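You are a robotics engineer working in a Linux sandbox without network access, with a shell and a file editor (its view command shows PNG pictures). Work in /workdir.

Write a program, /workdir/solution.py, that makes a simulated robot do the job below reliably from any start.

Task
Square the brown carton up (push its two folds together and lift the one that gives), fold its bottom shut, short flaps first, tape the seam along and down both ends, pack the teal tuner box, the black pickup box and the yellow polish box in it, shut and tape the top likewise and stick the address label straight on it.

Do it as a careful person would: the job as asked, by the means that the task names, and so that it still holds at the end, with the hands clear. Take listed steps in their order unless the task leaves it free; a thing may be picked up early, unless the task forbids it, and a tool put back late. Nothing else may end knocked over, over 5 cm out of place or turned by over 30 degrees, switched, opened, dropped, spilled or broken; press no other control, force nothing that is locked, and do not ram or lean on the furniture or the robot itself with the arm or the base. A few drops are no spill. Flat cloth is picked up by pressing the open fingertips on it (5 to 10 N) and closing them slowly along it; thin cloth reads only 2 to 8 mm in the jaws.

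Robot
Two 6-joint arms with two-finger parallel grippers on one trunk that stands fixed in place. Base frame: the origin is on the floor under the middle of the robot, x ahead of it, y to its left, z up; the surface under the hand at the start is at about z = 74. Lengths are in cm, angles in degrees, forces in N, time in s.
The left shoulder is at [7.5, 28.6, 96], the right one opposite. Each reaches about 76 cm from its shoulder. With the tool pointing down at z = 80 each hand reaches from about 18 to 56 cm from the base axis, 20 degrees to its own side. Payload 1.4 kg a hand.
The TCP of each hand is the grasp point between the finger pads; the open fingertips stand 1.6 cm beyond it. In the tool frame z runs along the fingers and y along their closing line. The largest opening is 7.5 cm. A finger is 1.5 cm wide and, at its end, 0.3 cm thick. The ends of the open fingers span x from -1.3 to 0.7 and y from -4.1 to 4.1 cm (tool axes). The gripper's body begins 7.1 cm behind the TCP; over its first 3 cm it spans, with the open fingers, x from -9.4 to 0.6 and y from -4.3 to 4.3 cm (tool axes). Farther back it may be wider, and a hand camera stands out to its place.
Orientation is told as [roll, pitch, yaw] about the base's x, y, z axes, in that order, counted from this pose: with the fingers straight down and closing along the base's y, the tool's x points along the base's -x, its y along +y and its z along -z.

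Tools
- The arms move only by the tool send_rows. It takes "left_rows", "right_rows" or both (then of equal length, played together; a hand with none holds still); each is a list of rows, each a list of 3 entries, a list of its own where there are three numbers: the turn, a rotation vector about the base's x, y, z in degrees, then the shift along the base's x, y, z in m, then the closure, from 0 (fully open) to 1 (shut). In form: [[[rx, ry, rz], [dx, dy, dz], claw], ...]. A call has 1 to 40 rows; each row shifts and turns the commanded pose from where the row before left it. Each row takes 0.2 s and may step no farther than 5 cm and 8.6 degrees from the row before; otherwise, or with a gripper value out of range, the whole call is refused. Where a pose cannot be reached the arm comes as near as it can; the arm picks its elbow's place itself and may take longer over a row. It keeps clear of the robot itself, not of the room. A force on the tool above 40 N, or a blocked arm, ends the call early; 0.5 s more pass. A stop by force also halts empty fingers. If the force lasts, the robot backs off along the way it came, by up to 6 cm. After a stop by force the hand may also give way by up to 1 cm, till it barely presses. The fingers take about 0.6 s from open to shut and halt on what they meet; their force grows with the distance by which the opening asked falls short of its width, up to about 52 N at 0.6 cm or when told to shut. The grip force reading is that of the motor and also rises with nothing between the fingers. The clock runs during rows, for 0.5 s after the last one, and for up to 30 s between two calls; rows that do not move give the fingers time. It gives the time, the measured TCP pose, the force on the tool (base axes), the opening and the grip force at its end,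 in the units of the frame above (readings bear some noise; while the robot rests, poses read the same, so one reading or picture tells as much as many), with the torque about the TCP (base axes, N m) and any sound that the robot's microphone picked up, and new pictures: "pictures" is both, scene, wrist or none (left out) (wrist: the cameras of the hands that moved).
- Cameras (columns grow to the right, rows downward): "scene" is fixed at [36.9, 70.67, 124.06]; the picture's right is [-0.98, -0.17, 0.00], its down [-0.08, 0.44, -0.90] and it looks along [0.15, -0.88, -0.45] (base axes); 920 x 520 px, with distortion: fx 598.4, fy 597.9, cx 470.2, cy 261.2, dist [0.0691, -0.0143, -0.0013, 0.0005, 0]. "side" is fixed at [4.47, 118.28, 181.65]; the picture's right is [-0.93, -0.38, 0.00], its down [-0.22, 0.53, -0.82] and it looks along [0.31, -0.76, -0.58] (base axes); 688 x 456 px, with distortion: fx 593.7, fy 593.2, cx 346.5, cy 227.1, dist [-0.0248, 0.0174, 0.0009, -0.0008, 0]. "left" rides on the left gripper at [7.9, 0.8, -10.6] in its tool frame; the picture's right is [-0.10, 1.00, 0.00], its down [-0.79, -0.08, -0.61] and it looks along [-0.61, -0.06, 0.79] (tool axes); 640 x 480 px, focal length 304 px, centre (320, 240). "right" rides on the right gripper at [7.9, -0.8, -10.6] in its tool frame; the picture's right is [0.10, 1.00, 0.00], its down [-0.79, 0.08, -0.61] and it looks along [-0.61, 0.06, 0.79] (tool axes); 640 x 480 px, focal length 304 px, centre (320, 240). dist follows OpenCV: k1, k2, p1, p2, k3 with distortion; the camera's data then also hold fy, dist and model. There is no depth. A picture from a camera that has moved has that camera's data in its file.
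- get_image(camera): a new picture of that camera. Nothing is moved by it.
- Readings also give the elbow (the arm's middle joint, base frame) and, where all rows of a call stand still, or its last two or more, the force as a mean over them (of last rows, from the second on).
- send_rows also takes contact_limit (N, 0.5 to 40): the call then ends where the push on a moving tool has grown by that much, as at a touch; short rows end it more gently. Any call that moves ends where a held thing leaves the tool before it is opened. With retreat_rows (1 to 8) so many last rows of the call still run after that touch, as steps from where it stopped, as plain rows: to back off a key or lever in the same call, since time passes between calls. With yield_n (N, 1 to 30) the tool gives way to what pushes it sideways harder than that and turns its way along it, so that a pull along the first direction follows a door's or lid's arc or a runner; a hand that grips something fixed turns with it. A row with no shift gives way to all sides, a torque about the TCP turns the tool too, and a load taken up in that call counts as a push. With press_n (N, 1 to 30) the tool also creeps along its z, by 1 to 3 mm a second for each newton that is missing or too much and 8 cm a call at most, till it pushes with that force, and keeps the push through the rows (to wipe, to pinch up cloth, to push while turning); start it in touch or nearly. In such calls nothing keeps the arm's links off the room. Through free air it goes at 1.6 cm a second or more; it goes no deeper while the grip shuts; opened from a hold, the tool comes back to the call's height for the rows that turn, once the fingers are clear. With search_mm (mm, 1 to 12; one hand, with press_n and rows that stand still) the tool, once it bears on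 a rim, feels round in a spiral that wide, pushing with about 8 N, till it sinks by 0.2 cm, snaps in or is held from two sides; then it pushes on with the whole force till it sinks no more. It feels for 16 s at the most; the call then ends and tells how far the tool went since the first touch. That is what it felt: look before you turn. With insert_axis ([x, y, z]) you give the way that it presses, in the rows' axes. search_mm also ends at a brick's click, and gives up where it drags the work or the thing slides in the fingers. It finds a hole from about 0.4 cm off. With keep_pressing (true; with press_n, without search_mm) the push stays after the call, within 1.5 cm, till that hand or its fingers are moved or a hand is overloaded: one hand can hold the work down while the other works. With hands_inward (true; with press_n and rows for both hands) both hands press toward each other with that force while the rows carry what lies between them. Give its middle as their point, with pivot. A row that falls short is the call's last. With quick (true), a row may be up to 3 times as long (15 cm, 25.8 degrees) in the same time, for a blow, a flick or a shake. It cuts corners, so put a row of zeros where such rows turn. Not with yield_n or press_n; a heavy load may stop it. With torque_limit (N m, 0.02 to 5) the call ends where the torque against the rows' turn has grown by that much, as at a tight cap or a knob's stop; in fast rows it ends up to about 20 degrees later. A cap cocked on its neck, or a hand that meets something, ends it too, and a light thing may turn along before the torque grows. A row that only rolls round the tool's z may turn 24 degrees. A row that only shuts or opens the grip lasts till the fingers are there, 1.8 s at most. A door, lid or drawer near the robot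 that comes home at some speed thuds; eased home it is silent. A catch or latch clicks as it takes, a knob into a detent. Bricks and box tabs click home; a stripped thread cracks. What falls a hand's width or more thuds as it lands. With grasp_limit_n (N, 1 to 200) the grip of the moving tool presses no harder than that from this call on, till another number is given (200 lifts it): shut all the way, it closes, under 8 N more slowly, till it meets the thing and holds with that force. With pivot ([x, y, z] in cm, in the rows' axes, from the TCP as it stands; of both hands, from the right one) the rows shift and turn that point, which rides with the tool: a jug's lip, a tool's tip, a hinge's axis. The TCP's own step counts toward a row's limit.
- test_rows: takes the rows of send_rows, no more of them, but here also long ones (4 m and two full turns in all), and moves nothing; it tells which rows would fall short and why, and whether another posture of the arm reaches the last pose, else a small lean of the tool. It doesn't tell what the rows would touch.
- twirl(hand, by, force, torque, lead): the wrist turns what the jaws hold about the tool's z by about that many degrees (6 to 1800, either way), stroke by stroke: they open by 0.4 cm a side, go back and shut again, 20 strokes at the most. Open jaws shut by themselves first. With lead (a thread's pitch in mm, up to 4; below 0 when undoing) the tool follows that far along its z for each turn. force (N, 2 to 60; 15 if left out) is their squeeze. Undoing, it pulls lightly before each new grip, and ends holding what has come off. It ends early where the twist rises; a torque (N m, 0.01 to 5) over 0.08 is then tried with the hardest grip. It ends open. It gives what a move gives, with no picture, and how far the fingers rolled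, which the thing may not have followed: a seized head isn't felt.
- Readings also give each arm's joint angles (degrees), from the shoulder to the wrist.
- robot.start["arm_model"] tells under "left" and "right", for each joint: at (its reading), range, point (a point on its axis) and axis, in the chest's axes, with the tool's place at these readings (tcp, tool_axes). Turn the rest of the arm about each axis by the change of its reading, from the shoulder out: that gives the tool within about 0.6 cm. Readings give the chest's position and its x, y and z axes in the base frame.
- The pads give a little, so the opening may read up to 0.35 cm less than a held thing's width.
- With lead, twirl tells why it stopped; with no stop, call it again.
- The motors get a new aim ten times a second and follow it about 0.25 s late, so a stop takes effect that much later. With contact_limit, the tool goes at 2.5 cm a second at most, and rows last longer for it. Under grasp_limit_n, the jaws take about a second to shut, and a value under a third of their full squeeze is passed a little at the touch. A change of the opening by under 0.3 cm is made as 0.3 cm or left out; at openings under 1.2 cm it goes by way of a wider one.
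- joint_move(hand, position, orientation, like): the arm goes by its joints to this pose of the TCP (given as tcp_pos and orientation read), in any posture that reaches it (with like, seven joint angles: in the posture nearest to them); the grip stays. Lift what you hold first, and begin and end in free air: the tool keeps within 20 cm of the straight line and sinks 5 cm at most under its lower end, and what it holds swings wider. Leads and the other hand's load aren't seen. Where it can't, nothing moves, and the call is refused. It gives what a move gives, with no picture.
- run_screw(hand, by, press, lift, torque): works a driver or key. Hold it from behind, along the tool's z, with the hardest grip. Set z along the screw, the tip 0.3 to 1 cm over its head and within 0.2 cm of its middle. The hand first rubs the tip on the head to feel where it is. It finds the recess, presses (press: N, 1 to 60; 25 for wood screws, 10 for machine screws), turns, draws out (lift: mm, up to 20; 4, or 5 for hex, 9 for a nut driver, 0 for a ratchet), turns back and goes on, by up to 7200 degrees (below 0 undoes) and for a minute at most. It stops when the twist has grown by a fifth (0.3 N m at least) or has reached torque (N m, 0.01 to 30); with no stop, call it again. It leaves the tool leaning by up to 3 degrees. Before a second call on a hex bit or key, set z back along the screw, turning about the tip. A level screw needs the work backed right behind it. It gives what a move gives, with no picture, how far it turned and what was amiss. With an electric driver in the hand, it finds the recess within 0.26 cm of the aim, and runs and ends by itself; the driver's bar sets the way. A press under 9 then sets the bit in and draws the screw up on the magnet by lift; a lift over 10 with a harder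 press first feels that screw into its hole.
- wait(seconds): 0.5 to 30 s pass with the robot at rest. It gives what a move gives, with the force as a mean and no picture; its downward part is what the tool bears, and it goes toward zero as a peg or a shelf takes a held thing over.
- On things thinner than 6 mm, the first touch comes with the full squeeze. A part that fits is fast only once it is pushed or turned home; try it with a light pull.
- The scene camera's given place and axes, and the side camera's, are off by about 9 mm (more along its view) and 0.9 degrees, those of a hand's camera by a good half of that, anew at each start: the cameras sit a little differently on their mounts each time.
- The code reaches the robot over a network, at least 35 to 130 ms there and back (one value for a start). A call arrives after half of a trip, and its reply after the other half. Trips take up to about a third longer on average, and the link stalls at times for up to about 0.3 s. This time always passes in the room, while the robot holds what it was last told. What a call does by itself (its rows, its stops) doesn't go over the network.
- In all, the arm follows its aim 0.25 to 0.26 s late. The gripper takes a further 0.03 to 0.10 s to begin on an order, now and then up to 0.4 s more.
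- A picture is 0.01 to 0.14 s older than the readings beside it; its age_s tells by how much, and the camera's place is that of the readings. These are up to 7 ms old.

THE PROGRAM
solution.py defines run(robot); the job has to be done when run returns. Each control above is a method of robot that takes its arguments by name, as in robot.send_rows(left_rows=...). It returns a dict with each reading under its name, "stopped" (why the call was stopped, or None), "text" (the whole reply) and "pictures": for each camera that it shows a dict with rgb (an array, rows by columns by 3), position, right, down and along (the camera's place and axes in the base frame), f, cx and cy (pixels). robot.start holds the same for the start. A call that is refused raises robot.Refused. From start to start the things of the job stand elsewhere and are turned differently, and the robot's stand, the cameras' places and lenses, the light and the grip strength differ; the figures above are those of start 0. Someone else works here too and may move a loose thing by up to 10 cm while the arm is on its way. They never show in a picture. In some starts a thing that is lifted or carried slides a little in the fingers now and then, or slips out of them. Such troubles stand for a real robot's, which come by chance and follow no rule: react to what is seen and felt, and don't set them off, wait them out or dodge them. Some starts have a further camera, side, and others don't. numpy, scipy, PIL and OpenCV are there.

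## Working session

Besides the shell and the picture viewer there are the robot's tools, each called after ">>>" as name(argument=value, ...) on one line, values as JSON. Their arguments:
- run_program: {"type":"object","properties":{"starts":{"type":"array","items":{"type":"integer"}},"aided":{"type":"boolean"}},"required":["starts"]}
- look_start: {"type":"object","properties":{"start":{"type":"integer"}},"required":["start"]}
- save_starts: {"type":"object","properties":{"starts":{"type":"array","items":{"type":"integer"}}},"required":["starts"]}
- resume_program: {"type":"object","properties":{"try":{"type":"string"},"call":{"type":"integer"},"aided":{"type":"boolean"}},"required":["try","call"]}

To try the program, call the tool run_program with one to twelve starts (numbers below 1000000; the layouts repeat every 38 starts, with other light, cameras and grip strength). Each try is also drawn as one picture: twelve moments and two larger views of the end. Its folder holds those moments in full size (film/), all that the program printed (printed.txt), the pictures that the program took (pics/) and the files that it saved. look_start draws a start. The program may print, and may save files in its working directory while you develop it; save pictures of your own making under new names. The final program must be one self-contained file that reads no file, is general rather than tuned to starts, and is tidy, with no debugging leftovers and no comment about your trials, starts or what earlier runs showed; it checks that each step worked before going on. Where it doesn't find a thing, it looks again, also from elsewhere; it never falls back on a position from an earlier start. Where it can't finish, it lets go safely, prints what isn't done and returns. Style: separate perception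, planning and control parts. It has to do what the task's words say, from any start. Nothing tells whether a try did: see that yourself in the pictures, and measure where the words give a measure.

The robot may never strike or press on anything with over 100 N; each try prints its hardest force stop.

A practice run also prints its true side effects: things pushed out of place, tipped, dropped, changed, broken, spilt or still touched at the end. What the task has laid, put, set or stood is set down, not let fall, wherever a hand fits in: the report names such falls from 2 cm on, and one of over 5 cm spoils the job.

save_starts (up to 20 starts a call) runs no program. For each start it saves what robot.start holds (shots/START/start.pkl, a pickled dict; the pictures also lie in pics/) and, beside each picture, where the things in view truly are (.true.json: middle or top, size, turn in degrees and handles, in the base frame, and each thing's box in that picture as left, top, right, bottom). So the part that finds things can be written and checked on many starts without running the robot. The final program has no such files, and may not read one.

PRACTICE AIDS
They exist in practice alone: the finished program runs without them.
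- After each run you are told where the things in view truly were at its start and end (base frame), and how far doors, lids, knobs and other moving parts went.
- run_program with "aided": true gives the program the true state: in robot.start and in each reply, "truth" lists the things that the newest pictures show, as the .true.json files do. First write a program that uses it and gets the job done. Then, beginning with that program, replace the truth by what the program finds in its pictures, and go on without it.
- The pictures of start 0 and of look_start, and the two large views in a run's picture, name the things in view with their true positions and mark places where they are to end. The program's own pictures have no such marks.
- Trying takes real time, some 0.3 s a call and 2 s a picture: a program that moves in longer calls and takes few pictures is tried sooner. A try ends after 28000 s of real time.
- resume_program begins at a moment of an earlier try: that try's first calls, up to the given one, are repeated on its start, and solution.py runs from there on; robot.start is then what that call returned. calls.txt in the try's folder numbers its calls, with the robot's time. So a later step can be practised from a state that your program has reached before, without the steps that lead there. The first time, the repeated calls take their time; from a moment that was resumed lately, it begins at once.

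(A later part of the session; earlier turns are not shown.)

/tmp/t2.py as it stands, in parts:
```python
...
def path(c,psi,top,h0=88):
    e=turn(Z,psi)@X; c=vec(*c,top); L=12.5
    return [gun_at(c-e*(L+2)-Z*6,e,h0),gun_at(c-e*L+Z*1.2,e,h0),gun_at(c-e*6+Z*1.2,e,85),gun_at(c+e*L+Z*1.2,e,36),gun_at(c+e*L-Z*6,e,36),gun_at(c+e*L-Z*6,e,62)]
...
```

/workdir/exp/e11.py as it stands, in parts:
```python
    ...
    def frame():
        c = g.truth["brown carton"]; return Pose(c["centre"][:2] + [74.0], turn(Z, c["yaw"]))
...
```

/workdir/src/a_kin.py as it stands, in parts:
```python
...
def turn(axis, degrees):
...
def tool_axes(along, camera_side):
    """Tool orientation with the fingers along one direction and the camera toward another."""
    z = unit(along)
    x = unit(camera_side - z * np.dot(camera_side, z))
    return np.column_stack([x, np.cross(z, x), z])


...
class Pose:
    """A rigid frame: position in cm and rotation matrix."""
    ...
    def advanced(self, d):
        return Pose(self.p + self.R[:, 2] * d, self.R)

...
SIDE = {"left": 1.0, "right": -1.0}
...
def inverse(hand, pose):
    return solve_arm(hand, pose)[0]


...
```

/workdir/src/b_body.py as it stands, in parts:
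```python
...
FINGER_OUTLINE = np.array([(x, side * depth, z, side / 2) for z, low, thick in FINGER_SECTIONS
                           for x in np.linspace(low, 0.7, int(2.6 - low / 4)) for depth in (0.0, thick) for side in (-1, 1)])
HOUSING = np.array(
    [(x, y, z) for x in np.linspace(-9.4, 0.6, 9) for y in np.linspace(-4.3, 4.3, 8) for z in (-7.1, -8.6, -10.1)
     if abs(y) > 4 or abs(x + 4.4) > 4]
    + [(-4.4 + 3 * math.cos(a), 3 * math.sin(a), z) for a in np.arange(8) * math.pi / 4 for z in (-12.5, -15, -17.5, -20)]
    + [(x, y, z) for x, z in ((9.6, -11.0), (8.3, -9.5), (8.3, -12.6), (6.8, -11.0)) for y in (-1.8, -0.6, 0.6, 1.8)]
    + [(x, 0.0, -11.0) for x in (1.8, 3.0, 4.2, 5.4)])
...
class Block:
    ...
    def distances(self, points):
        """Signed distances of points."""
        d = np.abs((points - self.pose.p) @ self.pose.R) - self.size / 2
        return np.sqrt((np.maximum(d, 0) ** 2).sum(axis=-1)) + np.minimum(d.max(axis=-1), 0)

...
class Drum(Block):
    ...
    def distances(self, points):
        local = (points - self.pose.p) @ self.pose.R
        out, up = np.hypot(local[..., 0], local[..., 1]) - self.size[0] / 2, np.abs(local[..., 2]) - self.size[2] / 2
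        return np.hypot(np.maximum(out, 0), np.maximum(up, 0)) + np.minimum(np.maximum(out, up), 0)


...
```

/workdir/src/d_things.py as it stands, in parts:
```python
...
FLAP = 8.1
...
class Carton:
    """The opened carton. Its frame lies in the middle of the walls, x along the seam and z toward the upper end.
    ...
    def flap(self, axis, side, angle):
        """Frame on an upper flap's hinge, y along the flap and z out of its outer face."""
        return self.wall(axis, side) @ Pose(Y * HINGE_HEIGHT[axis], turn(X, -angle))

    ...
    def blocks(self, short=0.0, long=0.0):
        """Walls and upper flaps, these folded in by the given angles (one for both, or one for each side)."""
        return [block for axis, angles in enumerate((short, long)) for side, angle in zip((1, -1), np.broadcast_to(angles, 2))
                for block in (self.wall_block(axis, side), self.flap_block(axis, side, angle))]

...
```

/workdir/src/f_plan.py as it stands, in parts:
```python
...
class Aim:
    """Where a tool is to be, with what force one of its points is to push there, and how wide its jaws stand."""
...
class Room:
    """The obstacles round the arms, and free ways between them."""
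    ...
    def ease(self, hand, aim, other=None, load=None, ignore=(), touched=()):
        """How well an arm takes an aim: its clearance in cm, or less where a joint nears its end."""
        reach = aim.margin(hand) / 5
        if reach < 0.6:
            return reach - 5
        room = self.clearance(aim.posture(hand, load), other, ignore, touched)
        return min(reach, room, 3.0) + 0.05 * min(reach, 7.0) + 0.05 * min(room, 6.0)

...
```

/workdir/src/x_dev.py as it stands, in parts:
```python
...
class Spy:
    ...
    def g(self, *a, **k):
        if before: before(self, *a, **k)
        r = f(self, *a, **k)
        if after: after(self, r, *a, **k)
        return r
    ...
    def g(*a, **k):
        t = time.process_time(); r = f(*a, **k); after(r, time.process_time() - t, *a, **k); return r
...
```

```bash
cd /workdir && cat src/f2_asquare.py dev.py ed.py b.sh m.sh
```

```text
# ---------------------------------------------------------------- planning: squaring the carton

SHORT_WALL = RIGHT_FOLD - CREASE
TIP_HEIGHTS = (0.9, 1.15, 0.65, 1.0)
OVERBENT = -45
CLEAR_OF_ROBOT = 18.3
OVERRUN = 2.5
FOLD_GRIPS = sorted((abs(offset) / 12 + abs(tilt - 12) / 80, offset, tilt) for offset in (0, -2, 2, -3.6, 3.6) for tilt in (0, 12, 24, 36))


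def under_middle(flat, shear):
    """From the frame of the lying tube's front wall to that under its middle."""
    return flat @ Pose(X * WALL_HALF[1] * math.sin(math.radians(shear)))


def stop_stages(found, flat, slide, offset, tilt, swing):
    """The shut left hand's aims: leaning outward, its tip backs the left fold and later shoves the carton along."""
    def aim(x, z, lean=30, ahead=0, down=0, share=0.0, frame=flat):
        axes = frame.R @ turn(Z, -swing) @ turn(X, tilt) @ turn(Y, -lean) @ tool_axes(-Z, -Y)
        corner = vec(0.7 if tilt or swing else -0.3, 0, 1.6)
        return Aim.at(frame(LEFT_FOLD + slide * share + x, offset, z), axes, corner, frame.R @ vec(ahead, 0, -down), 0.0)

    backing = aim(-0.3, 0, down=7)
    return {"above": [aim(-1.2, 8, frame=found)], "beside": [aim(-0.9, 0.45, frame=found)],
            "drag": [aim(-0.3, 0.35, ahead=ahead, frame=frame) for ahead, frame in ((0, found), (3, found), (3, flat), (0, flat))],
            "squeeze": [aim(-0.3, 0.35), backing], "pop": [backing],
            "raise": [backing, backing, aim(-0.3, 1.3, 33, 8), aim(-0.3, 1.3, 35, 8, share=0.36), aim(-0.3, 1.3, 39, 8, share=0.72),
                      aim(-0.3, 1.0, 43, 8, share=1), aim(-0.3, 0.7, 43, 8, share=1)],
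            "leave": [aim(-2, 2.5, 45, share=1), aim(-8, 9, 40, share=1), aim(-14, 17, 30, share=1)]}


def lift_stages(found, flat, slide, offset, tilt, tip, shear=0):
    """The open right hand's aims: the tip of its outer finger squeezes and lifts the right fold, then both fingers bend it over."""
    def aim(x, z, lean=18, squeeze=0, down=0, share=0.0, pitch=0.0, deep=0.0, frame=flat):
        axes = frame.R @ turn(X, tilt + pitch * max(0, 25 - tilt)) @ turn(Y, lean) @ tool_axes(-Z, -Y)
        corner = vec(0.7 if tilt or pitch else -0.3, -FULL_GAP / 2, 1.6 - deep)
        push = unit(vec(LEFT_FOLD - x, 0, -z)) * squeeze - Z * down
        return Aim.at(frame(x + slide * share, offset, z), axes, corner, frame.R @ push, FULL_GAP)

    def arc(angle, lean, squeeze=0, down=0, share=1.0, pitch=1.0, deep=0.0):
        x, _, z = vec(CREASE + 0.1, 0, CARD) + turn(Y, -angle) @ X * SHORT_WALL
        return aim(x, z, lean, squeeze, down, share, pitch, deep)

    beside = aim(RIGHT_FOLD + 0.6, tip, frame=found)
    return {"above": [beside.away(Z * 7)], "beside": [beside],
            "drag": [aim(RIGHT_FOLD, tip, 18, squeeze, frame=frame) for squeeze, frame in ((0, found), (3, found), (3, flat), (0, flat))],
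            "squeeze": [aim(RIGHT_FOLD + 0.3, tip)] * 2 + [aim(RIGHT_FOLD, tip), aim(RIGHT_FOLD, tip, 18, 8)],
            "pop": [aim(RIGHT_FOLD, tip + 2.5, 18, squeeze) for squeeze in (10, 18, 26)]
            + [arc(22, 18, 18, 0, 0, 0, 0.3), arc(34, 18, 12, 0, 0, 0, 0.4)],
            "raise": [arc(48, 18, 6, 0, 0, 0, 0.45), arc(62, 18, 3, 0, 0, 0, 0.5), arc(62, 17, 9, 0, 0, 0.3, 0.2),
                      arc(72, 15, 9, 0, 0.36, 0.6, 0.2), arc(86, 12, 9, 0, 0.72, 0.9, 0.2), arc(100, 8, 9, deep=0.2), arc(102, -4, 9, 8)],
            "leave": [arc(102, -4, 4, 10)],
            "again": [arc(87 - shear, -4).away(flat.R @ vec(1, 0, 4)), arc(87 - shear, -4).away(flat.R[:, 0]), arc(90 - shear, -4, 3, 3),
                      arc(95 - shear / 2, -4, 3, 4), arc(100, -4, 0, 8)],
            "bend": [arc(angle, -4, 0, 10) for angle in (112, 125, 135, 142)],
            "release": [arc(angle, -4, 0, down) for angle, down in ((130, 6), (115, 4), (100, 2))]
            + [arc(90, -4).away(flat.R @ vec(out, 0, up)) for out, up in ((0, 0.3), (3.5, 0.5), (4, 5))]}


def plan_bending(room, middle, shear, left):
    """The right hand's aims that bend the open tube over once more."""
    flat = under_middle(middle, -shear)
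    options = ((cost, {name: aims for name, aims in lift_stages(flat, flat, 0, *grip, 1, shear).items() if name in ("again", "bend", "release")})
               for cost, *grip in FOLD_GRIPS)
    return room.choose("right", options, left, ignore=[CARTON], least=0.0, enough=1.2)


def plan_squaring(room, found, tip):
    """Both hands' aims for each stage of squaring, and the frame of the front wall afterwards."""
    conditions = dict(ignore=(CARTON, "table"), least=-1.0, enough=1.2)
    best, plan = -math.inf, None
    for slide, aside in itertools.product(sorted(range(4, 13, 2), key=lambda slide: abs(found(slide + OVERRUN, 0, 0)[1] - 1)), (0, 1.5)):
        tube = lying(under_middle(found @ Pose(X * slide), OVERBENT), OVERBENT).blocks()
        corners = np.vstack([line(*block.corners()[[0, 3, 7, 4, 0]]) for block in tube])
        drag = found.R[:, 0] * aside + X * max(0, CLEAR_OF_ROBOT - corners[corners[:, 2] > TABLE_Z + 8, 0].min())
        flat = found.shifted(drag)
        stops = ((cost + swing / 40, stop_stages(found, flat, slide, *grip, swing)) for swing in (0, 15, 30) for cost, *grip in FOLD_GRIPS)
        left = room.rank("left", stops, **conditions)
        right = room.rank("right", ((cost, lift_stages(found, flat, slide, *grip, tip)) for cost, *grip in FOLD_GRIPS), **conditions)
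        ease = min(left[0], right[0], room.space(corners + drag, [CARTON]) + 0.3) - aside / 3
        if ease > best + 0.15:
            best, plan = ease, ({"left": left[1], "right": right[1]}, flat @ Pose(X * (slide + OVERRUN)))
        if best > 0.5:
            break
    if best < -1.2:
        raise Trouble("there is no room to square the carton")
    return plan
# offline helpers
import json, pickle, glob, os, sys
for _f in ('a_kin','b_body','c_calib','c_view','d_things','e_fit','e_things','f_plan','f2_asquare','f2_flaps','f2_gun','f2_clamp','f2_boxes','g_ctl','g_eyes'): exec(open(f'/workdir/src/{_f}.py').read())
np.set_printoptions(precision=2, suppress=True, linewidth=200)
def load(path):
    d=json.load(open(path[:-4]+'.json')); d['rgb']=cv2.imread(path)[:,:,::-1].copy(); return d
def campose(d):
    M=np.array([d['right'],d['down'],d['along']],float).T
    return Pose(d['position'],Rotation.from_matrix(M).as_matrix())
def proj(d,pts,P=None):
    P=P or campose(d); c=P.inv()(np.asarray(pts,float))
    return np.stack([d['f']*c[...,0]/c[...,2]+d['cx'],d['f']*c[...,1]/c[...,2]+d['cy']],-1)
def truth(i):
    th={}
    for f in glob.glob(f'/workdir/shots/{i}/pics/*.true.json'):
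        for t in json.load(open(f))['things']: th[t['name']]=t
    return th
def draw(im,uv,col=(255,0,0),closed=True):
    cv2.polylines(im,[np.round(np.asarray(uv)*16).astype(np.int32)],closed,col,1,cv2.LINE_AA,4)
def save(im,name='/workdir/pics/m.png'): cv2.imwrite(name,im[:,:,::-1])
def grid(ims,cols,w=None):
    if w: ims=[cv2.resize(i,(w,int(i.shape[0]*w/i.shape[1])),interpolation=cv2.INTER_AREA) for i in ims]
    h=max(i.shape[0] for i in ims); ww=max(i.shape[1] for i in ims); rows=(len(ims)+cols-1)//cols
    M=np.zeros((rows*h,cols*ww,3),np.uint8)
    for k,i in enumerate(ims): M[(k//cols)*h:(k//cols)*h+i.shape[0],(k%cols)*ww:(k%cols)*ww+i.shape[1]]=i
    return M
CAL35 = {"left": [1.13, 0.67, -0.4, -1.34, -0.39, 0.25, -0.31, -0.08, -0.2, 0.37, 0.11, 0.01, -0.06, -0.95], "right": [-0.48, 0.64, 0.02, 1.0, 1.12, -4.56, 0.05, 0.21, 0.12, 0.08, 0.16, -0.14, -0.4, -1.23]}
def replies(run):
    f=open(f'/workdir/runs/{run}/replies.pkl','rb'); out=[]
    while True:
        try: out.append(pickle.load(f))
        except EOFError: return out
def projd(d,pts):
    c=campose(d).inv()(np.asarray(pts,float))
    return cv2.projectPoints(c,np.zeros(3),np.zeros(3),np.array([[d['f'],0,d['cx']],[0,d.get('fy',d['f']),d['cy']],[0,0,1]]),np.array(d.get('dist',[0]*5),float))[0][:,0]
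def why(room, hand, aim, other=None, load=None, touched=(), ignore=(), lim=2):
    if joint_margin(hand, aim.pose) < -50: return 'far'
    p = aim.posture(hand, load); pts, rad = p.outline[:, :3], p.outline[:, 3]
    g = {f'{n}'[:6]+str(k): (b.distances(pts) - rad) for n, bs in list(room.blocks.items()) + [('t',touched)] if n not in ignore for k, b in enumerate(bs)}
    g = {n: (round(float(d.min()), 1), int(d.argmin())) for n, d in g.items() if d.min() < lim}
    if joint_margin(hand, aim.pose)<5*lim: g['q']=p.q.round().astype(int).tolist()
    if ball_gap(p.front, p.upper_arm) - 1.5<lim: g['own']=round(ball_gap(p.front, p.upper_arm) - 1.5, 1)
    if other and ball_gap(p.bulk, other.bulk)<lim: g['other']=round(ball_gap(p.bulk, other.bulk), 1)
    return g
def true_carton(T):
    c = T["brown carton"]; w = [t for n, t in T.items() if n.endswith("wall")]
    w = T.get("brown carton left wall") or w[0]
    ey = -unit(w["axis"]); ang = 180 - w["now"] if "back" in w["name"] else w["now"]
    ex = turn(Z, c["yaw"]) @ X; ex = unit(ex - ey * (ex @ ey)); ez = np.cross(ex, ey); a = math.radians(ang)
    return Pose(np.array(c["centre"]) + ez * (0.17 + 8 * math.sin(a)) + ex * 8 * math.cos(a), np.column_stack([ex, -ez, ey]))
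def tool_of(r, h): return ArmModel(h, CAL35[h]).tool(np.delete(np.array(r[h + "_joint angles"], float), 2))
STARTS69=(1,3,8,12,14,21,23,28,29,33,34,37)
def survey(run):
    data,T=pickle.load(open(f'/workdir/runs/{run}/survey.pkl','rb')); fs=sorted(glob.glob(f'/workdir/runs/{run}/pics/*.png'))
    fs=[f for f in fs if not os.path.basename(f).startswith('000') and f.endswith(('left.png','right.png'))][:len(data)]
    return [View(h,dict(rgb=cv2.imread(f)[:,:,::-1],f=ff,cx=c[0]+.5,cy=c[1]+.5),q,7.5,ArmModel(h),(),31) for (h,q,ff,c),f in zip(data,fs)],T

def calibrated(s,run='069'):
    V,T=survey(f'{run}_start{s}'); e,poses,pts=pickle.load(open(f'/workdir/runs/{run}_start{s}/cal.pkl','rb'))
    for v,(p,R) in zip(V,poses): v.pose=Pose(p,R); v.mask(ArmModel(v.hand,e[v.hand]))
    return V,T,{h:ArmModel(h,e[h]) for h in e},pts

def overlay(v,shape,pose,zoom=None,size=400,screens=()):
    r,sp=shape.shown(v,pose,screens); P=v.project(pose(shape.rims[r])); ok=v.sees(pose(shape.rims[r]))
    Q=P[ok] if ok.sum()>3 else P; c=np.clip((Q.min(0)+Q.max(0))/2,0,(640,480)); half=min(320,(Q.max(0)-Q.min(0)).max()/2+12); k=size/2/half
    im=np.where(v.free[...,None]>0,v.rgb,v.rgb//2+np.uint8([0,0,90]))
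    im=cv2.warpAffine(im,np.array([[k,0,size/2-k*c[0]],[0,k,size/2-k*c[1]]]),(size,size),flags=cv2.INTER_CUBIC)
    for p in (P-c)*k+size/2: cv2.circle(im,tuple(np.rint(np.clip(p,-999,9999)*4).astype(int).tolist()),4,(0,255,0),-1,cv2.LINE_AA,2)
    return im

def ortho(V,P,xr,yr,res=0.1,stat=np.nanmedian):
    xs,ys=np.meshgrid(np.arange(*xr,res),np.arange(yr[1],yr[0],-res)); G=P(np.stack([xs,ys,xs*0],-1)); st=[]
    for v in V:
        uv=v.project(G).astype(np.float32); ok=cv2.remap(v.free,uv[...,0],uv[...,1],0)>0; im=cv2.remap(v.rgb,uv[...,0],uv[...,1],1).astype(np.float32); im[~ok]=np.nan; st.append(im)
    import warnings; warnings.simplefilter('ignore')
    return np.nan_to_num(stat(st,0)).astype(np.uint8)
def gridl(im,xr,yr,res,step=2):
    for x in range(int(np.ceil(xr[0]/step))*step,int(xr[1]),step):
        u=int((x-xr[0])/res); im[:6,u]=255; cv2.putText(im,str(x),(u-6,18),0,.35,(255,255,255))
    for y in range(int(np.ceil(yr[0]/step))*step,int(yr[1]),step):
        u=int((yr[1]-y)/res)-1; im[u,:6]=255; cv2.putText(im,str(y),(8,u+3),0,.35,(255,255,255))
    return im
def layout(i):
    """true poses of a layout; table and leaflet from a survey where there is one"""
    T=truth(i)
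    for run in sorted(glob.glob(f'/workdir/runs/*_start{i}/survey.pkl')): T={**pickle.load(open(run,'rb'))[1],**T}
    worlds=[pickle.load(open(p,'rb')) for p in sorted(glob.glob(f'/workdir/runs/*_start{i}/world.pkl'))[:1]]
    for F,t in worlds: T={**t,**T}
    f=lambda n,z,dy=0: Pose((*T[n]['centre'][:2],TABLE_Z+z),turn(Z,T[n]['yaw']+dy)) if n in T else None
    W={CARTON:f('brown carton',0),GUN:f('red tape gun',2.9),LABEL:f('address label',7.5,90),**{n:f(n,BOXES[n][2]/2) for n in BOXES}}
    p=f'/workdir/runs/069_start{i}/found.pkl'
    for F in [pickle.load(open(p,'rb'))] if os.path.exists(p) else [w[0] for w in worlds]: W['leaflet']=Pose(*F['leaflet']); W['table']=F['table']
    return W

def room_of(W):
    room=Room()
    for n in THINGS: room.put(n,W[n])
    e=W.get('table',(W[GUN].p[0]-20,W[GUN].p[1]-77)); room.bound(Block(Pose((e[0]+50,e[1]+100,54)),(100,200,40)),W.get('leaflet',Pose((e[0]+41,e[1]+49,74))),W[GUN]); return room
FULL=[i for i in range(38) if all(layout(i)[n] is not None for n in THINGS)]
def state(run, step):
    G={}; exec(open('/workdir/src/x_dev.py').read().split('def _data')[0].replace('open("log.txt", "w")','None'), globals())
    return unplain(pickle.load(open(f'/workdir/runs/{run}/{step}.pkl','rb')))
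def tools(run, step, n):
    M=state(run,step)['arms']['models']; r=[x for x in replies(run) if x[0]==n][0][1]
    return {h:M[h].tool(np.delete(np.array(r[h+'_joint angles'],float),2)) for h in SIDE}, r

def shots(run):
    f=open(f'/workdir/runs/{run}/shots.pkl','rb'); out=[]
    files=[p for p in sorted(glob.glob(f'/workdir/runs/{run}/pics/*.png')) if p.endswith(('left.png','right.png')) and not os.path.basename(p).startswith('000')]
    while True:
        try: out.append(pickle.load(f))
        except EOFError: return list(zip(out[::-1], files[::-1]))[::-1]
def view_of(d, p):
    return View(d['hand'], dict(rgb=cv2.imread(p)[:,:,::-1], f=d['f'], cx=d['centre'][0]+.5, cy=d['centre'][1]+.5), d['readings'], d['gap'], ArmModel(d['hand'], d['errors']), d['balls'])
def sub(path, old, new, n=1):
    path = '/workdir/src/' + path + '.py' if '/' not in path and '.' not in path else path
    s = open(path).read(); assert s.count(old) >= 1, (path, old[:80]); open(path, 'w').write(s.replace(old, new) if n == 0 else s.replace(old, new, n))
def between(path, a, b, new):
    path = '/workdir/src/' + path + '.py'
    s = open(path).read(); i = s.index(a); j = s.index(b, i) if b else len(s); open(path, 'w').write(s[:i] + new + s[j:])
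def app(path, new): open('/workdir/src/' + path + '.py', 'a').write(new)
#!/bin/bash
cd /workdir; ./build.sh src/a_kin.py src/b_body.py src/c_calib.py src/c_view.py src/d_things.py src/e_fit.py src/e_things.py src/f_plan.py src/f2_*.py src/g_ctl.py src/g_eyes.py src/h[0-9]_*.py src/x_dev.py "$@"
#!/bin/bash
# mock on two cores: m.sh [layouts...]
cd /workdir; export OMP_NUM_THREADS=1
if [ $# = 0 ]; then A=h0; B=h1; else A=""; B=""; k=0; for i in "$@"; do if [ $((k%2)) = 0 ]; then A="$A $i"; else B="$B $i"; fi; k=$((k+1)); done; fi
M=a python3 mock.py $A > /tmp/a.txt 2>&1 &
if [ -n "$B" ]; then M=b python3 mock.py $B > /tmp/b.txt 2>&1; else : > /tmp/b.txt; fi; wait
cat /tmp/a.txt /tmp/b.txt | grep -v "^trouble in\|^all done" | sed 's/all done//; s/trouble in \([a-z_0-9]*\) .*/\1/' | tr -d '"' | sed -z 's/\n    robot time/ t/g' | cut -c1-260
```

```bash
cd /workdir
cat src/f2_flaps.py src/h2_folding.py
```

```text
# ---------------------------------------------------------------- planning: folding the flaps

CREASE_TORQUE = (31.0, 46.0)
SPAN_OFFSET = 2.4
HOLD_FORCE = 17.0
FAR_FLAP_ANGLES = (0, 18, 35, 45, 56, 71)
PINCHED_UP_TO = 45


def crease_force(axis, angle, reach):
    return CREASE_TORQUE[axis] / reach * np.interp(angle, (0, 11, 60), (0, 1, 0.8))


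def fold_options(carton, axis, side, stations, offsets, drag=0.0):
    """Ways to fold a flap with the pad of the outer finger; stations are (angle, reach from the hinge, gap)."""
    upright = carton.flap(axis, side, 0)
    across, out = upright.R[:, 0], upright.R[:, 2]
    tilts = [(tilt, fade) for tilt in range(-48, 49, 12) for fade in (0, 0.004)[:1 + (abs(tilt) > 20)]]
    for offset, camera, (tilt, fade), lean, growth in itertools.product(offsets, (1, -1), tilts, (0, 12, 24, 36), (0, 0.15, 0.3)):
        aims = []
        for angle, reach, gap in stations:
            flap = carton.flap(axis, side, angle)
            axes = turn(across, lean + growth * angle) @ turn(out, tilt * (1 - fade * angle)) @ tool_axes(-Z, camera * across)
            outer = np.sign(axes[:, 1] @ out)
            corner = vec(-0.3 - np.sign(round(axes[2, 0], 3)), outer * (gap / 2 + 0.25 * (lean + (1 + growth) * angle > 90)), 1.6)
            push = -(flap.R[:, 2] + flap.R[:, 1] * drag * math.cos(math.radians(angle))) * crease_force(axis, angle, reach)
            place = flap(0, reach, CARD / 2) + carton.pose.R[:, 1 - axis] * offset
            aims.append(Aim.at(place, axes, corner, push, gap))
        beside = aims[0].away(out * (aims[0].gap / 2 - 0.5))
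        yield lean / 60 + growth / 2 + abs(tilt) / 150 + abs(offset - offsets[0]) / 10, [beside.away(Z * 3.5), beside] + aims


def span_aim(carton, angle, load=1.0):
    """The open left hand with one fingertip on the left short flap; at 90 degrees the other meets the right one."""
    flap = carton.flap(0, 1, angle)
    side = carton.pose.R[:, 1]
    axes = turn(carton.pose.R[:, 0], -28) @ tool_axes(-Z, side)
    corner = vec(0.7, FULL_GAP / 2, 1.6)
    reach = WALL_HALF[0] - FULL_GAP / 2
    return Aim.at(flap(SPAN_OFFSET, reach, CARD / 2), axes, corner, -flap.R[:, 2] * load * crease_force(0, angle, reach), FULL_GAP)


def pinch_options(carton):
    """Ways for the right hand to take the far long flap by its corner, turn it, and push it on with the jaws ajar."""
    seam = carton.pose.R[:, 0]
    for tilt in range(30, 81, 5):
        aims = []
        for angle in FAR_FLAP_ANGLES:
            flap, held = carton.flap(1, -1, angle), carton.flap(1, -1, min(angle, PINCHED_UP_TO))
            axes = turn(held.R[:, 2], tilt) @ tool_axes(-held.R[:, 1], -seam)
            if angle <= PINCHED_UP_TO:
                aims.append(Aim.at(flap(0, 6.6, 0) - seam * 9.4, axes, vec(-0.3, 0, 0.3), -Z * max(0, angle - 20) / 3.5, 0.0))
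            else:
                pad = vec(0.7, np.sign(axes[:, 1] @ held.R[:, 2]) * 1.3, 1.6)
                aims.append(Aim.at(flap(0, 5.4, CARD / 2) - seam * 8.5, axes, pad, -Z * 13, 2.6))
        around = aims[0].changed(gap=3.0)
        yield abs(tilt - 55) / 100, [around.away(-around.pose.R[:, 2] * 4.5), around] + aims


def fin_options(carton):
    """Ways for the shut right hand to press both long flaps down with the edge of its fin, laid across the seam,
    and later to press beside the seam."""
    tip = vec(-1.3, 0, 1.6)
    stations = ((4.2, 9.0, 0), (4.2, 6.3, 1), (3.8, 4.0, 6), (3.4, 1.8, 11), (2.6, 0.0, HOLD_FORCE),
                (2.6, 1.5, 0), (-5.0, 1.5, 0), (-5.0, 0.0, HOLD_FORCE - 1))
    for along, swing, roll in itertools.product((1, 4, 7), (95, 80, 65, 50), (0, -15, -30)):
        axes = carton.pose.R @ turn(Z, swing) @ turn(Y, 2 - roll / 6) @ turn(X, roll) @ tool_axes(X - Z, X + Z)
        aims = [Aim.at(carton.pose(along, across, SHUT_HEIGHT + height), axes, tip, -Z * force, 0.0) for across, height, force in stations]
        yield abs(swing - 85) / 60 + abs(roll) / 40 + abs(along - 3) / 12, aims


def plan_short_flaps(room, carton):
    """The aims with which the left and the right hand fold the short flaps in."""
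    stations = {"left": [(angle, 6.4, 4.0) for angle in (0, 20, 40, 60, 75, 75, 75)],
                "right": [(0, 6.6, 3.8), (20, 6.6, 3.8), (40, 6.6, 3.8), (60, 6.4, 3.8), (78, 6.1, 3.8), (90, 5.3, 1.5), (102, 4.6, 1.5)]}
    touched = {hand: [carton.blocks(max(20, angle)) for angle, _, _ in some[:1] * 2 + some] for hand, some in stations.items()}
    left = room.choose("left", fold_options(carton, 0, 1, stations["left"], [2.5]), ignore=[CARTON], touched=touched["left"])
    others = [aim.posture("left") for aim in left[:-1] + [span_aim(carton, 92)]]
    right = room.choose("right", fold_options(carton, 0, -1, stations["right"], [2.5, 1.5, 3.5]), others, ignore=[CARTON], touched=touched["right"])
    return left, right


def plan_far_flap(room, carton, left):
    """The right hand's aims at the far long flap: near it, about it, and at each of its angles."""
    touched = [carton.blocks(92, (-4, angle))[:-1] for angle in (0, 0) + FAR_FLAP_ANGLES]
    return room.choose("right", pinch_options(carton), left, ignore=[CARTON], touched=touched, least=0.3)


def plan_near_flap(room, carton, right):
    """The left hand's aims that push the near long flap down while the right hand holds the far one."""
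    stations = [(angle, reach, 4.5) for angle, reach in ((0, 6.9), (12, 7.0), (24, 7.0), (38, 7.0), (56, 6.8), (74, 6.5), (91, 6.2))]
    touched = [carton.blocks(92, (max(20, angle), PINCHED_UP_TO)) for angle, _, _ in stations[:1] * 2 + stations]
    return room.choose("left", fold_options(carton, 1, 1, stations, [-3, -1]), right, ignore=[CARTON], touched=touched)


# ---------------------------------------------------------------- control: folding the flaps

FULL_GRIP = 200.0
SHUT = (90, 90)


class Folding(Skill):
    """Folds the four flaps of the carton's upper end in and holds them down."""

    def shut(self):
        """Leaves the right hand pressing across the seam; returns its aims for moving beside it."""
        self.short_flaps()
        self.long_flaps(self.far_flap())
        return self.hold_down()

    def short_flaps(self):
        """The open left hand is left holding them, with a fingertip on each."""
        arms, carton = self.arms, self.eyes.carton
        left, right = plan_short_flaps(self.room, carton)
        arms.travel("left", left[0])
        arms.travel("right", right[0])
        arms.move({"left": left[1], "right": right[1]})
        arms.settle(*SIDE)
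        arms.move({"left": left[2:], "right": right[2:]}, 1.0)
        arms.move({"left": [left[5].away(0), left[4].away(0), left[3].away(Z), span_aim(carton, 28, 0)]}, 1.2)
        arms.settle("left")
        arms.move({"left": [span_aim(carton, *station) for station in ((45, 0.2), (60, 0.5), (76, 0.9), (93, 1.0))]}, 1.0)
        seam = carton.pose.R[:, 0]
        arms.move({"left": arms.aim["left"].changed(push=-Z * 6, point=vec(0.7, 0, 1.6)),
                   "right": [right[7].away(shift) for shift in (0, Z * 2 - seam * 2, Z * 9 - seam * 6)]}, 1.5)

    def far_flap(self):
        """Bends the far long flap over the short ones; the right hand keeps hold of it. Returns that hand's aims."""
        arms, carton = self.arms, self.eyes.standing((90, 0), hands=["right"])
        far = plan_far_flap(self.room, carton, arms.posture("left"))
        arms.travel("right", far[0])
        arms.move({"right": far[1]}, 1.2)
        arms.settle("right")
        arms.grip("right", 0.0, grasp_limit_n=FULL_GRIP)
        arms.move({"right": far[3:6] + [far[5].changed(gap=far[6].gap)] + far[6:]}, 1.0)
        arms.withdraw("left", 12)
        arms.move({"right": [far[6].away(0), far[5].changed(gap=far[6].gap), far[5]]}, 1.0)
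        return far

    def long_flaps(self, far):
        """Bends the near long flap down, while the right hand braces the carton by the far one; both stay half shut."""
        arms, carton = self.arms, self.eyes.standing((85, (0, PINCHED_UP_TO)), hands=["left"])
        near = plan_near_flap(self.room, carton, arms.posture("right"))
        arms.travel("left", near[0])
        arms.move({"left": near[1]}, 1.2)
        arms.settle("left")
        yielding = [far[5]] * 6 + [far[5].toward(far[4], 0.5)]
        against = [aim.changed(push=aim.push - other.push * vec(0.9, 0.9, 0)) for aim, other in zip(yielding, near[2:])]
        arms.move({"left": near[2:], "right": against}, 0.8)
        arms.move({"left": [aim.away(0) for aim in near[7:4:-1]] + [near[5].away(Z * 4 + carton.pose.R[:, 1] * 2)]}, 1.5)
        arms.move({"right": far[4].changed(gap=3.0).away(0)}, rest=1)
        arms.withdraw("right", 5)

    def hold_down(self, flaps=(85, 40)):
        arms, carton = self.arms, self.eyes.standing(flaps)
        arms.travel("left", REST["left"])
        aims = plan_hold(self.room, carton)
        arms.travel("right", aims[0])
        arms.settle("right")
        arms.move({"right": aims[1:5]}, 0.8)
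        arms.settle("right", within=0.25)
        self.eyes.standing(SHUT, hands=["left"], shears=[0])
        return aims[5:]
```

```bash
cd /workdir && cat > exp/pinchmap.py <<'EOF'
import sys; sys.path.insert(0,'/workdir')
from dev import *
def grasps():
    K=Carton(Pose()); out=[]
    for camera, tilt, along, pitch in itertools.product((1,-1), range(-60,61,15), (-6,-3,0,3,6), (0,)):
        grasp=Pose((along,FLAP-1.8,0), turn(Z,tilt)@tool_axes(-Y,X*camera))
        P=K.flap(1,1,0)@grasp
        pts=P(np.vstack([FINGER_OUTLINE[:,:3]+np.outer(FINGER_OUTLINE[:,3],Y*4),HOUSING]))
        B=K.blocks(); d=min(b.distances(pts).min() for k,b in enumerate(B) if k!=5); dh=B[5].distances(P(HOUSING)).min()
        if d>0.9 and dh>0.9: out.append(((camera,tilt,along),P))
    return out
G=grasps()
if __name__=="__main__":
    print([g[0] for g in G])
    room=Room()
    def at(frame,r): 
        h=8.34*math.cos(math.radians(r))+13.2*math.sin(math.radians(r))+(1.5 if r else 0)
        return frame@Pose(Z*h,turn(X,90-r))
    for hand in SIDE:
      for y in (0,):
        print(hand,'y',y)
        for x in (30,34,38,42,46,50):
            row=[]
            for heading in range(10,171,10):
                f=Pose((x,y,74),turn(Z,heading-180)); best=(-9,None)
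                for key,P in G:
                    w=9
                    for r,back in ((0,4),(0,0),(30,0),(60,0),(90,0)):
                        w=min(w,room.ease(hand,Aim((at(f,r)@P).advanced(-back),gap=0)))
                        if w<best[0]: break
                    best=max(best,(w,key),key=lambda b:b[0])
                row.append(f"{best[0]:4.1f}" if best[0]>0 else "   .")
            print(x,*row)
EOF
OMP_NUM_THREADS=1 python3 exp/pinchmap.py
```

```text
[(1, -60, 3), (1, -45, 0), (1, -45, 3), (1, -45, 6), (1, -30, -6), (1, -30, -3), (1, -30, 0), (1, -30, 3), (1, -30, 6), (1, -15, -6), (1, -15, -3), (1, -15, 0), (1, -15, 3), (1, -15, 6), (1, 0, -6), (1, 0, -3), (1, 0, 0), (1, 0, 3), (1, 0, 6), (1, 15, -3), (1, 15, 0), (1, 15, 3), (1, 15, 6), (-1, -15, -6), (-1, -15, -3), (-1, -15, 0), (-1, -15, 3), (-1, 0, -6), (-1, 0, -3), (-1, 0, 0), (-1, 0, 3), (-1, 0, 6), (-1, 15, -6), (-1, 15, -3), (-1, 15, 0), (-1, 15, 3), (-1, 15, 6), (-1, 30, -6), (-1, 30, -3), (-1, 30, 0), (-1, 30, 3), (-1, 30, 6), (-1, 45, -6), (-1, 45, -3), (-1, 45, 0), (-1, 60, -3)]
left y 0
30    .    .    .    .    .    .    .    .    .    .    .    .    .    .    .    .    .
34    .    .    .    .    .    .    .    .    .    .    .    .    .    .    .    .    .
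38    .    .    .    .    .    .    .    .    .    .    .    .    .    .    .    .    .
42    .    .    .    .    .    .    .    .    .    .    .    .    .    .    .    .    .
46    .    .    .    .    .    .    .    .    .    .    .    .    .    .    .    .    .
50    .    .    .    .    .    .    .    .    .    .    .    .    .    .  1.0    .    .
right y 0
30    .    .    .    .    .    .    .    .    .    .    .    .    .    .    .    .    .
34    .    .    .    .    .    .    .    .    .    .    .    .    .    .    .    .    .
38    .    .    .    .    .    .    .    .    .    .    .    .    .    .    .    .    .
42    .    .    .    .    .    .    .    .    .    .    .    .    .    .    .    .    .
46    .    .    .    .    .    .    .    .    .    .    .    .    .    .    .    .    .
50    .    .  1.0    .    .    .    .    .    .    .    .    .    .    .    .    .    .
```

```bash
cd /workdir && cat > /tmp/t.py <<'EOF'
import sys; sys.path.insert(0,'/workdir'); sys.path.insert(0,'/workdir/exp')
from pinchmap import *
room=Room()
def at(frame,r): 
    h=8.34*math.cos(math.radians(r))+13.2*math.sin(math.radians(r))+(1.5 if r else 0)
    return frame@Pose(Z*h,turn(X,90-r))
for x,y,heading in ((42,0,30),(42,-8,50),(42,0,10)):
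  f=Pose((x,y,74),turn(Z,heading-180)); print(x,y,heading)
  for key,P in G:
    if key[2]==0 or abs(key[1])==60:
        print(key,(at(f,0)@P).p.round(0),(at(f,0)@P).R[:,2].round(1),*[inverse('left',at(f,r)@P).round().astype(int) for r in (0,45,90)])
EOF
OMP_NUM_THREADS=1 python3 /tmp/t.py
```

```text
42 0 30
(1, -60, 3) [39. 11. 91.] [-0.5 -0.9 -0. ] [  3  65  80 125  27  90] [ 17  60  24 140  29 173] [  29   66   24  132   42 -140]
(1, -45, 0) [36. 10. 91.] [-0.3 -1.  -0. ] [  5  55 104 111  10  90] [  21   31   64   91   30 -151] [  35   61   24  118   50 -124]
(1, -30, 0) [36. 10. 91.] [ 0. -1. -0.] [   8   42  154 -106    8  -90] [  25   15   85   61   41 -128] [  38   58   24  110   62 -115]
(1, -15, 0) [36. 10. 91.] [ 0.3 -1.  -0. ] [  13   43  162 -116   28  -90] [  31    5   98   43   56 -114] [  43   57   24  104   76 -108]
(1, 0, 0) [36. 10. 91.] [ 0.5 -0.9 -0. ] [  24   47  168 -124   54  -90] [  39    0  105   32   75 -106] [  47   56   24  100   90 -103]
(1, 15, 0) [36. 10. 91.] [ 0.7 -0.7 -0. ] [  37   48  169 -126   82  -90] [  46   -1  110   25   95 -100] [ 52  57  24  97 105 -99]
(-1, -15, 0) [36. 10. 91.] [ 0.3 -1.  -0. ] [  5  42 144 -96  20  90] [22 20 82 49 51 56] [ 35  60  24 103  76  64]
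(-1, 0, 0) [36. 10. 91.] [ 0.5 -0.9 -0. ] [   8   42  154 -106   38   90] [25 10 94 37 66 64] [38 58 24 99 90 68]
(-1, 15, 0) [36. 10. 91.] [ 0.7 -0.7 -0. ] [  14   43  162 -116   59   90] [ 31   2 103  28  84  70] [ 43  56  24  96 104  72]
(-1, 30, 0) [36. 10. 91.] [ 0.9 -0.5 -0. ] [  24   47  168 -124   84   90] [ 39  -2 109  22 104  75] [ 47  56  24  93 119  76]
(-1, 45, 0) [36. 10. 91.] [ 1.  -0.3 -0. ] [  37   48  169 -126  112   90] [ 46  -2 112  17 125  78] [ 52  57  24  91 134  78]
(-1, 60, -3) [34.  8. 91.] [ 1. -0. -0.] [  57   45  166 -122  147   90] [ 58   2 111  20 149  88] [ 59  60  24  95 150  88]
42 -8 50
(1, -60, 3) [35.  2. 91.] [-0.2 -1.  -0. ] [ 22  42 145 -97  12 -90] [  27   27   76   53   23 -114] [  31   64   24  107   31 -107]
(1, -45, 0) [33. -1. 91.] [ 0.1 -1.  -0. ] [  34   42  155 -106   39  -90] [ 36  16  90  32  42 -94] [ 37  61  24  98  45 -94]
(1, -30, 0) [33. -1. 91.] [ 0.3 -0.9 -0. ] [  43   42  159 -111   63  -90] [ 42  12  93  30  62 -88] [ 41  59  24  96  60 -88]
(1, -15, 0) [33. -1. 91.] [ 0.6 -0.8 -0. ] [  54   42  158 -111   89  -90] [ 49  12  92  30  81 -84] [ 46  59  24  96  75 -84]
(1, 0, 0) [33. -1. 91.] [ 0.8 -0.6 -0. ] [  63   42  154 -106  113  -90] [ 55  15  88  33 101 -79] [ 50  60  24  97  90 -80]
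(1, 15, 0) [33. -1. 91.] [ 0.9 -0.4 -0. ] [ 70  42 146 -98 135 -90] [ 60  22  81  38 119 -74] [ 54  62  24  98 105 -76]
(-1, -15, 0) [33. -1. 91.] [ 0.6 -0.8 -0. ] [  34   42  155 -106   69   90] [36 15 91 30 72 87] [38 61 24 96 75 87]
(-1, 0, 0) [33. -1. 91.] [ 0.8 -0.6 -0. ] [  44   42  159 -111   94   90] [42 12 92 31 92 92] [41 59 24 97 90 91]
(-1, 15, 0) [33. -1. 91.] [ 0.9 -0.4 -0. ] [  54   42  158 -111  119   90] [ 49  13  90  34 111  97] [ 46  59  24  99 105  96]
(-1, 30, 0) [33. -1. 91.] [ 1.  -0.2 -0. ] [  64   42  154 -106  144   90] [ 55  17  84  42 130 104] [ 50  60  24 102 120 101]
(-1, 45, 0) [33. -1. 91.] [ 1.   0.1 -0. ] [ 70  42 146 -98 165  90] [ 60  26  72  57 147 117] [ 54  62  24 107 133 109]
(-1, 60, -3) [31. -3. 91.] [ 0.9  0.3 -0. ] [ 77  62  88 121 173 -90] [ 67  57  24 112 159 153] [ 59  66  24 120 145 125]
42 0 10
(1, -60, 3) [43. 12. 91.] [-0.8 -0.6 -0. ] [  5  91  24 155  45  90] [ 19  65  24 151  43 154] [  34   68   24  140   53 -154]
(1, -45, 0) [40. 11. 91.] [-0.6 -0.8 -0. ] [  4  70  69 131  31  90] [ 21  57  24 134  38 173] [  38   63   24  127   58 -141]
(1, -30, 0) [40. 11. 91.] [-0.3 -0.9 -0. ] [  3  62  87 121  17  90] [  22   37   52  100   38 -165] [  42   59   24  117   67 -132]
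(1, -15, 0) [40. 11. 91.] [-0.1 -1.  -0. ] [  3  56 102 112   2  90] [  25   18   80   68   45 -145] [  45   57   24  108   78 -126]
(1, 0, 0) [40. 11. 91.] [ 0.2 -1.  -0. ] [   7   42  152 -104   17  -90] [  30    6   98   44   57 -130] [  50   55   24  101   90 -120]
(1, 15, 0) [40. 11. 91.] [ 0.4 -0.9 -0. ] [  14   42  159 -112   39  -90] [  37   -2  110   27   74 -120] [  54   55   24   94  103 -117]
(-1, -15, 0) [40. 11. 91.] [-0.1 -1.  -0. ] [  4  70  69 131   1 -90] [21 41 47 81 44 29] [ 39  61  24 106  79  48]
(-1, 0, 0) [40. 11. 91.] [ 0.2 -1.  -0. ] [  3  45 132 -87  13  90] [22 23 75 54 53 42] [42 58 24 99 90 52]
(-1, 15, 0) [40. 11. 91.] [ 0.4 -0.9 -0. ] [  3  43 143 -95  28  90] [25 11 92 35 66 51] [ 46  55  24  92 102  55]
(-1, 30, 0) [40. 11. 91.] [ 0.6 -0.8 -0. ] [   7   42  152 -104   47   90] [ 30   2 106  21  82  57] [ 50  54  24  86 116  56]
(-1, 45, 0) [40. 11. 91.] [ 0.8 -0.6 -0. ] [  14   42  160 -112   69   90] [ 37  -4 116   9 100  61] [ 54  51  32  74 129  55]
(-1, 60, -3) [37. 11. 91.] [ 0.9 -0.3 -0. ] [  29   47  168 -126   99   90] [ 49  -9 126  -2 124  64] [ 61  36  64  50 145  56]
```

```bash
cd /workdir && ls exp | tail -20; cat exp/e42.py | head -60; cat runs/074_*/log.txt | grep -v "^#" | head -60; cat exp/clampsee.py
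```

```text
e43.py
e5.py
e6.py
e7.py
e8.py
e9.py
flipsearch.py
gunsearch.py
last_patch.py
lib1.py
lib2.py
lib3.py
lib4.py
lib5.py
pinch1.py
pinchmap.py
scan3.py
scan4.py
src_ctx10
tubefit.py
def run(robot):
    spy, job = rig(robot, "072_start6/square_up"); arms = job.arms; F = job.eyes.places[CARTON]
    ax = F.R @ turn(Y, 25) @ turn(X, 15) @ tool_axes(-Z, -Y)
    hold = Aim.at(F(25, 0, 1.15), ax, vec(0.7, 0, 1.6), gap=0.0)
    arms.travel("right", hold.away(Z * 5)); arms.move({"right": hold.changed(push=-Z * 24)}, 1.0)
    base = F.R @ tool_axes(-Z, -Y)
    def aim(x, fx, fy, dx=0.0, up=0.0, force=0.0):
        f = vec(fx, fy, math.sqrt(1 - fx * fx - fy * fy)); a = np.cross(f, Z)
        R = base @ (turn(a, math.degrees(math.acos(f[2]))) if np.linalg.norm(a) > 1e-6 else np.eye(3))
        corner = vec(0.7 if fx > 0 else -1.3 if fx < 0 else -0.3, 0.3 * np.sign(fy), 1.6)
        return Aim.at(F(x + dx, 0, (1.15 if x > 5 else 0.85) + up), R, corner, -Z * force, 0.0)
    arms.travel("left", aim(-3, 0, 0, 0, 5))
    for x in (-3, 9):
      for fx, fy in ((0.45, 0), (0.45, -.15), (0.45, -.3), (0.45, -.45), (0.45, -.6), (0.4, -.7), (0.2, -.3), (0, -.5), (-.25, -.3)):
        arms.move({"left": aim(x, fx, fy, 0, 2)}, 2.0); arms.move({"left": aim(x, fx, fy, 0, 0.5)}, 1.0); arms.settle("left")
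        arms.move({"left": [aim(x, fx, fy), aim(x, fx, fy, force=8)]}, 0.5); out = []
        for dx in (0, 2.5, -2.5):
            if dx: arms.move({"left": aim(x, fx, fy, dx, 0, 8)}, 0.8)
            out.append((F.R.T @ arms.miss("left"), F.R.T @ arms.felt("left")))
        log("FRIC", x, fx, fy, "miss", *[o[0] for o in out], "felt", *[o[1] for o in out])
        arms.relax("left"); arms.move({"left": arms.aim["left"].away(Z * 1.5)})
FRIC -3 0.45 0 miss [-0.1 -0.   0.3] [-2.2 -0.2  0.3] [2.2 0.  0.3] felt [  1.1   4.  -21.3] [  4.6   3.6 -19.7] [ -4.3   1.8 -13.1]
FRIC -3 0.45 -0.15 miss [-0.3  0.   0.2] [-2.4 -0.1  0.3] [2.  0.1 0.3] felt [  0.2   1.6 -14.1] [  4.8   0.3 -10.7] [ -4.    2.7 -16.4]
FRIC -3 0.45 -0.3 miss [-0.  -0.3  0.2] [-2.1 -0.4  0.3] [ 2.2 -0.2  0.2] felt [ -1.1   2.4 -13.9] [ 5.2  0.1 -6.4] [ -6.2   5.  -20.4]
FRIC -3 0.45 -0.45 miss [-0.1  0.3  0.3] [-1.8 -0.1  0.3] [ 2.2 -0.   0.1] felt [ -1.2   0.4 -12.4] [ 7.  -1.7 -3. ] [ -8.5   5.  -21. ]
FRIC -3 0.45 -0.6 miss [0.1 0.  0.2] [-0.7 -0.4  0.3] [0.8 0.4 0.2] felt [ -2.6   1.2 -12.5] [ 1.9  1.3 -8.9] [ -5.9   1.8 -15.6]
FRIC -3 0.4 -0.7 miss [0.  0.  0.2] [-0.6  1.   0.1] [0.5 0.7 0.2] felt [ -3.9   1.  -13.6] [ 4.  -2.  -8.6] [ -6.   -0.2 -14.7]
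FRIC -3 0.2 -0.3 miss [0.2 0.1 0.2] [-1.9 -0.   0.3] [ 2.3 -0.   0.2] felt [ -1.4  -0.  -13.4] [ 4.9 -0.3 -5.9] [ -6.3   0.9 -19.6]
FRIC -3 0 -0.5 miss [0. 0. 0.] [-1.6  1.2 -0.2] [ 2.3  1.2 -0.2] felt [-0.7 -0.2 -1.6] [  0.8  -4.4 -14.2] [ -7.8  -3.1 -15.2]
FRIC -3 -0.25 -0.3 miss [ 0.4  2.1 -0.5] [-1.9  1.8 -0.5] [ 2.4  2.1 -0.4] felt [ -1.5  -5.2 -18.7] [  2.2  -6.7 -17.7] [ -4.3  -2.4 -14.9]
FRIC 9 0.45 0 miss [-0.1  0.  -0.1] [-2.2 -0.2 -0.1] [1.9 0.1 0. ] felt [  0.3   0.6 -11.3] [  4.4   2.2 -15.3] [-4.  -0.1 -8.9]
FRIC 9 0.45 -0.15 miss [-0.  -0.2 -0. ] [-1.6 -0.5 -0. ] [ 1.9 -0.1  0. ] felt [-0.   0.2 -7.6] [ 3.4  0.3 -5.5] [-4.   0.5 -8.6]
FRIC 9 0.45 -0.3 miss [ 0.1 -0.1 -0.1] [-1.6 -0.4 -0. ] [ 1.9  0.1 -0.1] felt [-0.4  0.4 -8.6] [ 5.  -0.5 -1.9] [ -4.6   1.3 -12.9]
FRIC 9 0.45 -0.45 miss [-1.  -0.9 -0.2] [-3.2 -1.4 -0.1] [ 0.7 -0.6 -0.1] felt [ -4.5   2.9 -19.8] [ -1.1  -0.4 -13.8] [ -3.    2.6 -12.2]
FRIC 9 0.45 -0.6 miss [-4.  -2.7 -0.2] [-5.9 -3.5 -0.2] [-2.5 -2.4 -0.2] felt [ 2.1  1.2 -9.2] [  3.6   1.8 -10.3] [ -0.    3.5 -11.6]
FRIC 9 0.4 -0.7 miss [-4.3 -1.9 -0.9] [0. 0. 0.] [-2.4 -1.3 -0.6] felt [ -3.    1.5 -18.5] [-2.1  1.2 -2.8] [-1.2 -1.5 -9.4]
FRIC 9 0.2 -0.3 miss [-1.3 -1.9 -0.1] [-3.5 -2.3 -0.2] [ 0.8 -1.6 -0.1] felt [ -3.1   0.7 -21.1] [ 2.8 -1.2 -1.1] [ -3.9   2.8 -17.4]
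FRIC 9 0 -0.5 miss [0. 0. 0.] [-5.9 -3.3 -0.9] [-1.5 -2.9 -0.9] felt [ -6.4  -1.  -19.2] [ -5.5  -5.  -26. ] [ -5.8  -1.4 -13.9]
FRIC 9 -0.25 -0.3 miss [-3.5 -2.6 -1.1] [-5.9 -2.8 -1.1] [-1.3 -2.5 -1. ] felt [ -4.6 -10.1 -37.1] [ -0.2  -8.7 -22.4] [ -4.6  -4.9 -21.6]
exec(open('/workdir/dev.py').read())
np.set_printoptions(precision=1)
def full_carton(T):
    """frame in the middle: x to the right wall, y to the back wall, z to the bottom flaps; from the freshest wall"""
    ws=sorted((t for k,t in T.items() if k.endswith('wall')),key=lambda t:-t['n']); w=ws[0]; ang=180-w['now'] if 'back' in w['name'] else w['now']
    a=math.radians(ang); u=vec(math.cos(a),math.sin(a))*16.33
    loc={'back':u,'left':vec(-11.17,0)+u/2,'right':vec(11.17,0)+u/2}[w['name'].split()[2]]
    ez=unit(w['axis']); d=np.array(w['centre'])-T['brown carton']['centre']; d=unit(d-ez*(d@ez))
    ex=turn(ez,-math.degrees(math.atan2(loc[1],loc[0])))@d; R=np.column_stack([ex,np.cross(ez,ex),ez])
    return Pose(np.array(T['brown carton']['centre'])+R@vec(*u/2,0),R),ang
def see(run,step,ns):
    S=state(run,step); M=S['arms']['models']
    for n,r,T in replies(run):
        if n in ns:
            K,ang=full_carton(T); K=K.shifted(S['offset']); a=math.radians(ang)
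            P={h:K.inv()@M[h].tool(np.delete(np.array(r[h+'_joint angles'],float),2)) for h in SIDE}
            def onwall(h,pts):
                p=P[h](pts); s=p[...,1]/math.sin(a); out=(p[...,0]-s*math.cos(a))*-SIDE[h]*math.sin(a)-11.34*math.sin(a); return np.stack([out,s,p[...,2]],-1)
            near=lambda h:(lambda q:q[np.argmin(q[:,0]+100*((abs(q[:,1])>8.3)|(abs(q[:,2])>13)))])(onwall(h,HOUSING))
            print(n,K.p,'tilt',round(math.degrees(math.asin(K.R[2,2]))),'roll',round(math.degrees(math.asin(K.R[2,0]))),'wall',round(ang),*[onwall(h,vec(0.7,0,1.6)) for h in SIDE],'housing',*[near(h)[0].round(1) for h in SIDE],r.get('heard') or '')
if __name__=='__main__':
    for a in sys.argv[1:]:
        run,lo,hi=a.split(':'); see(run,'stand_up',range(int(lo),int(hi)+1))
```

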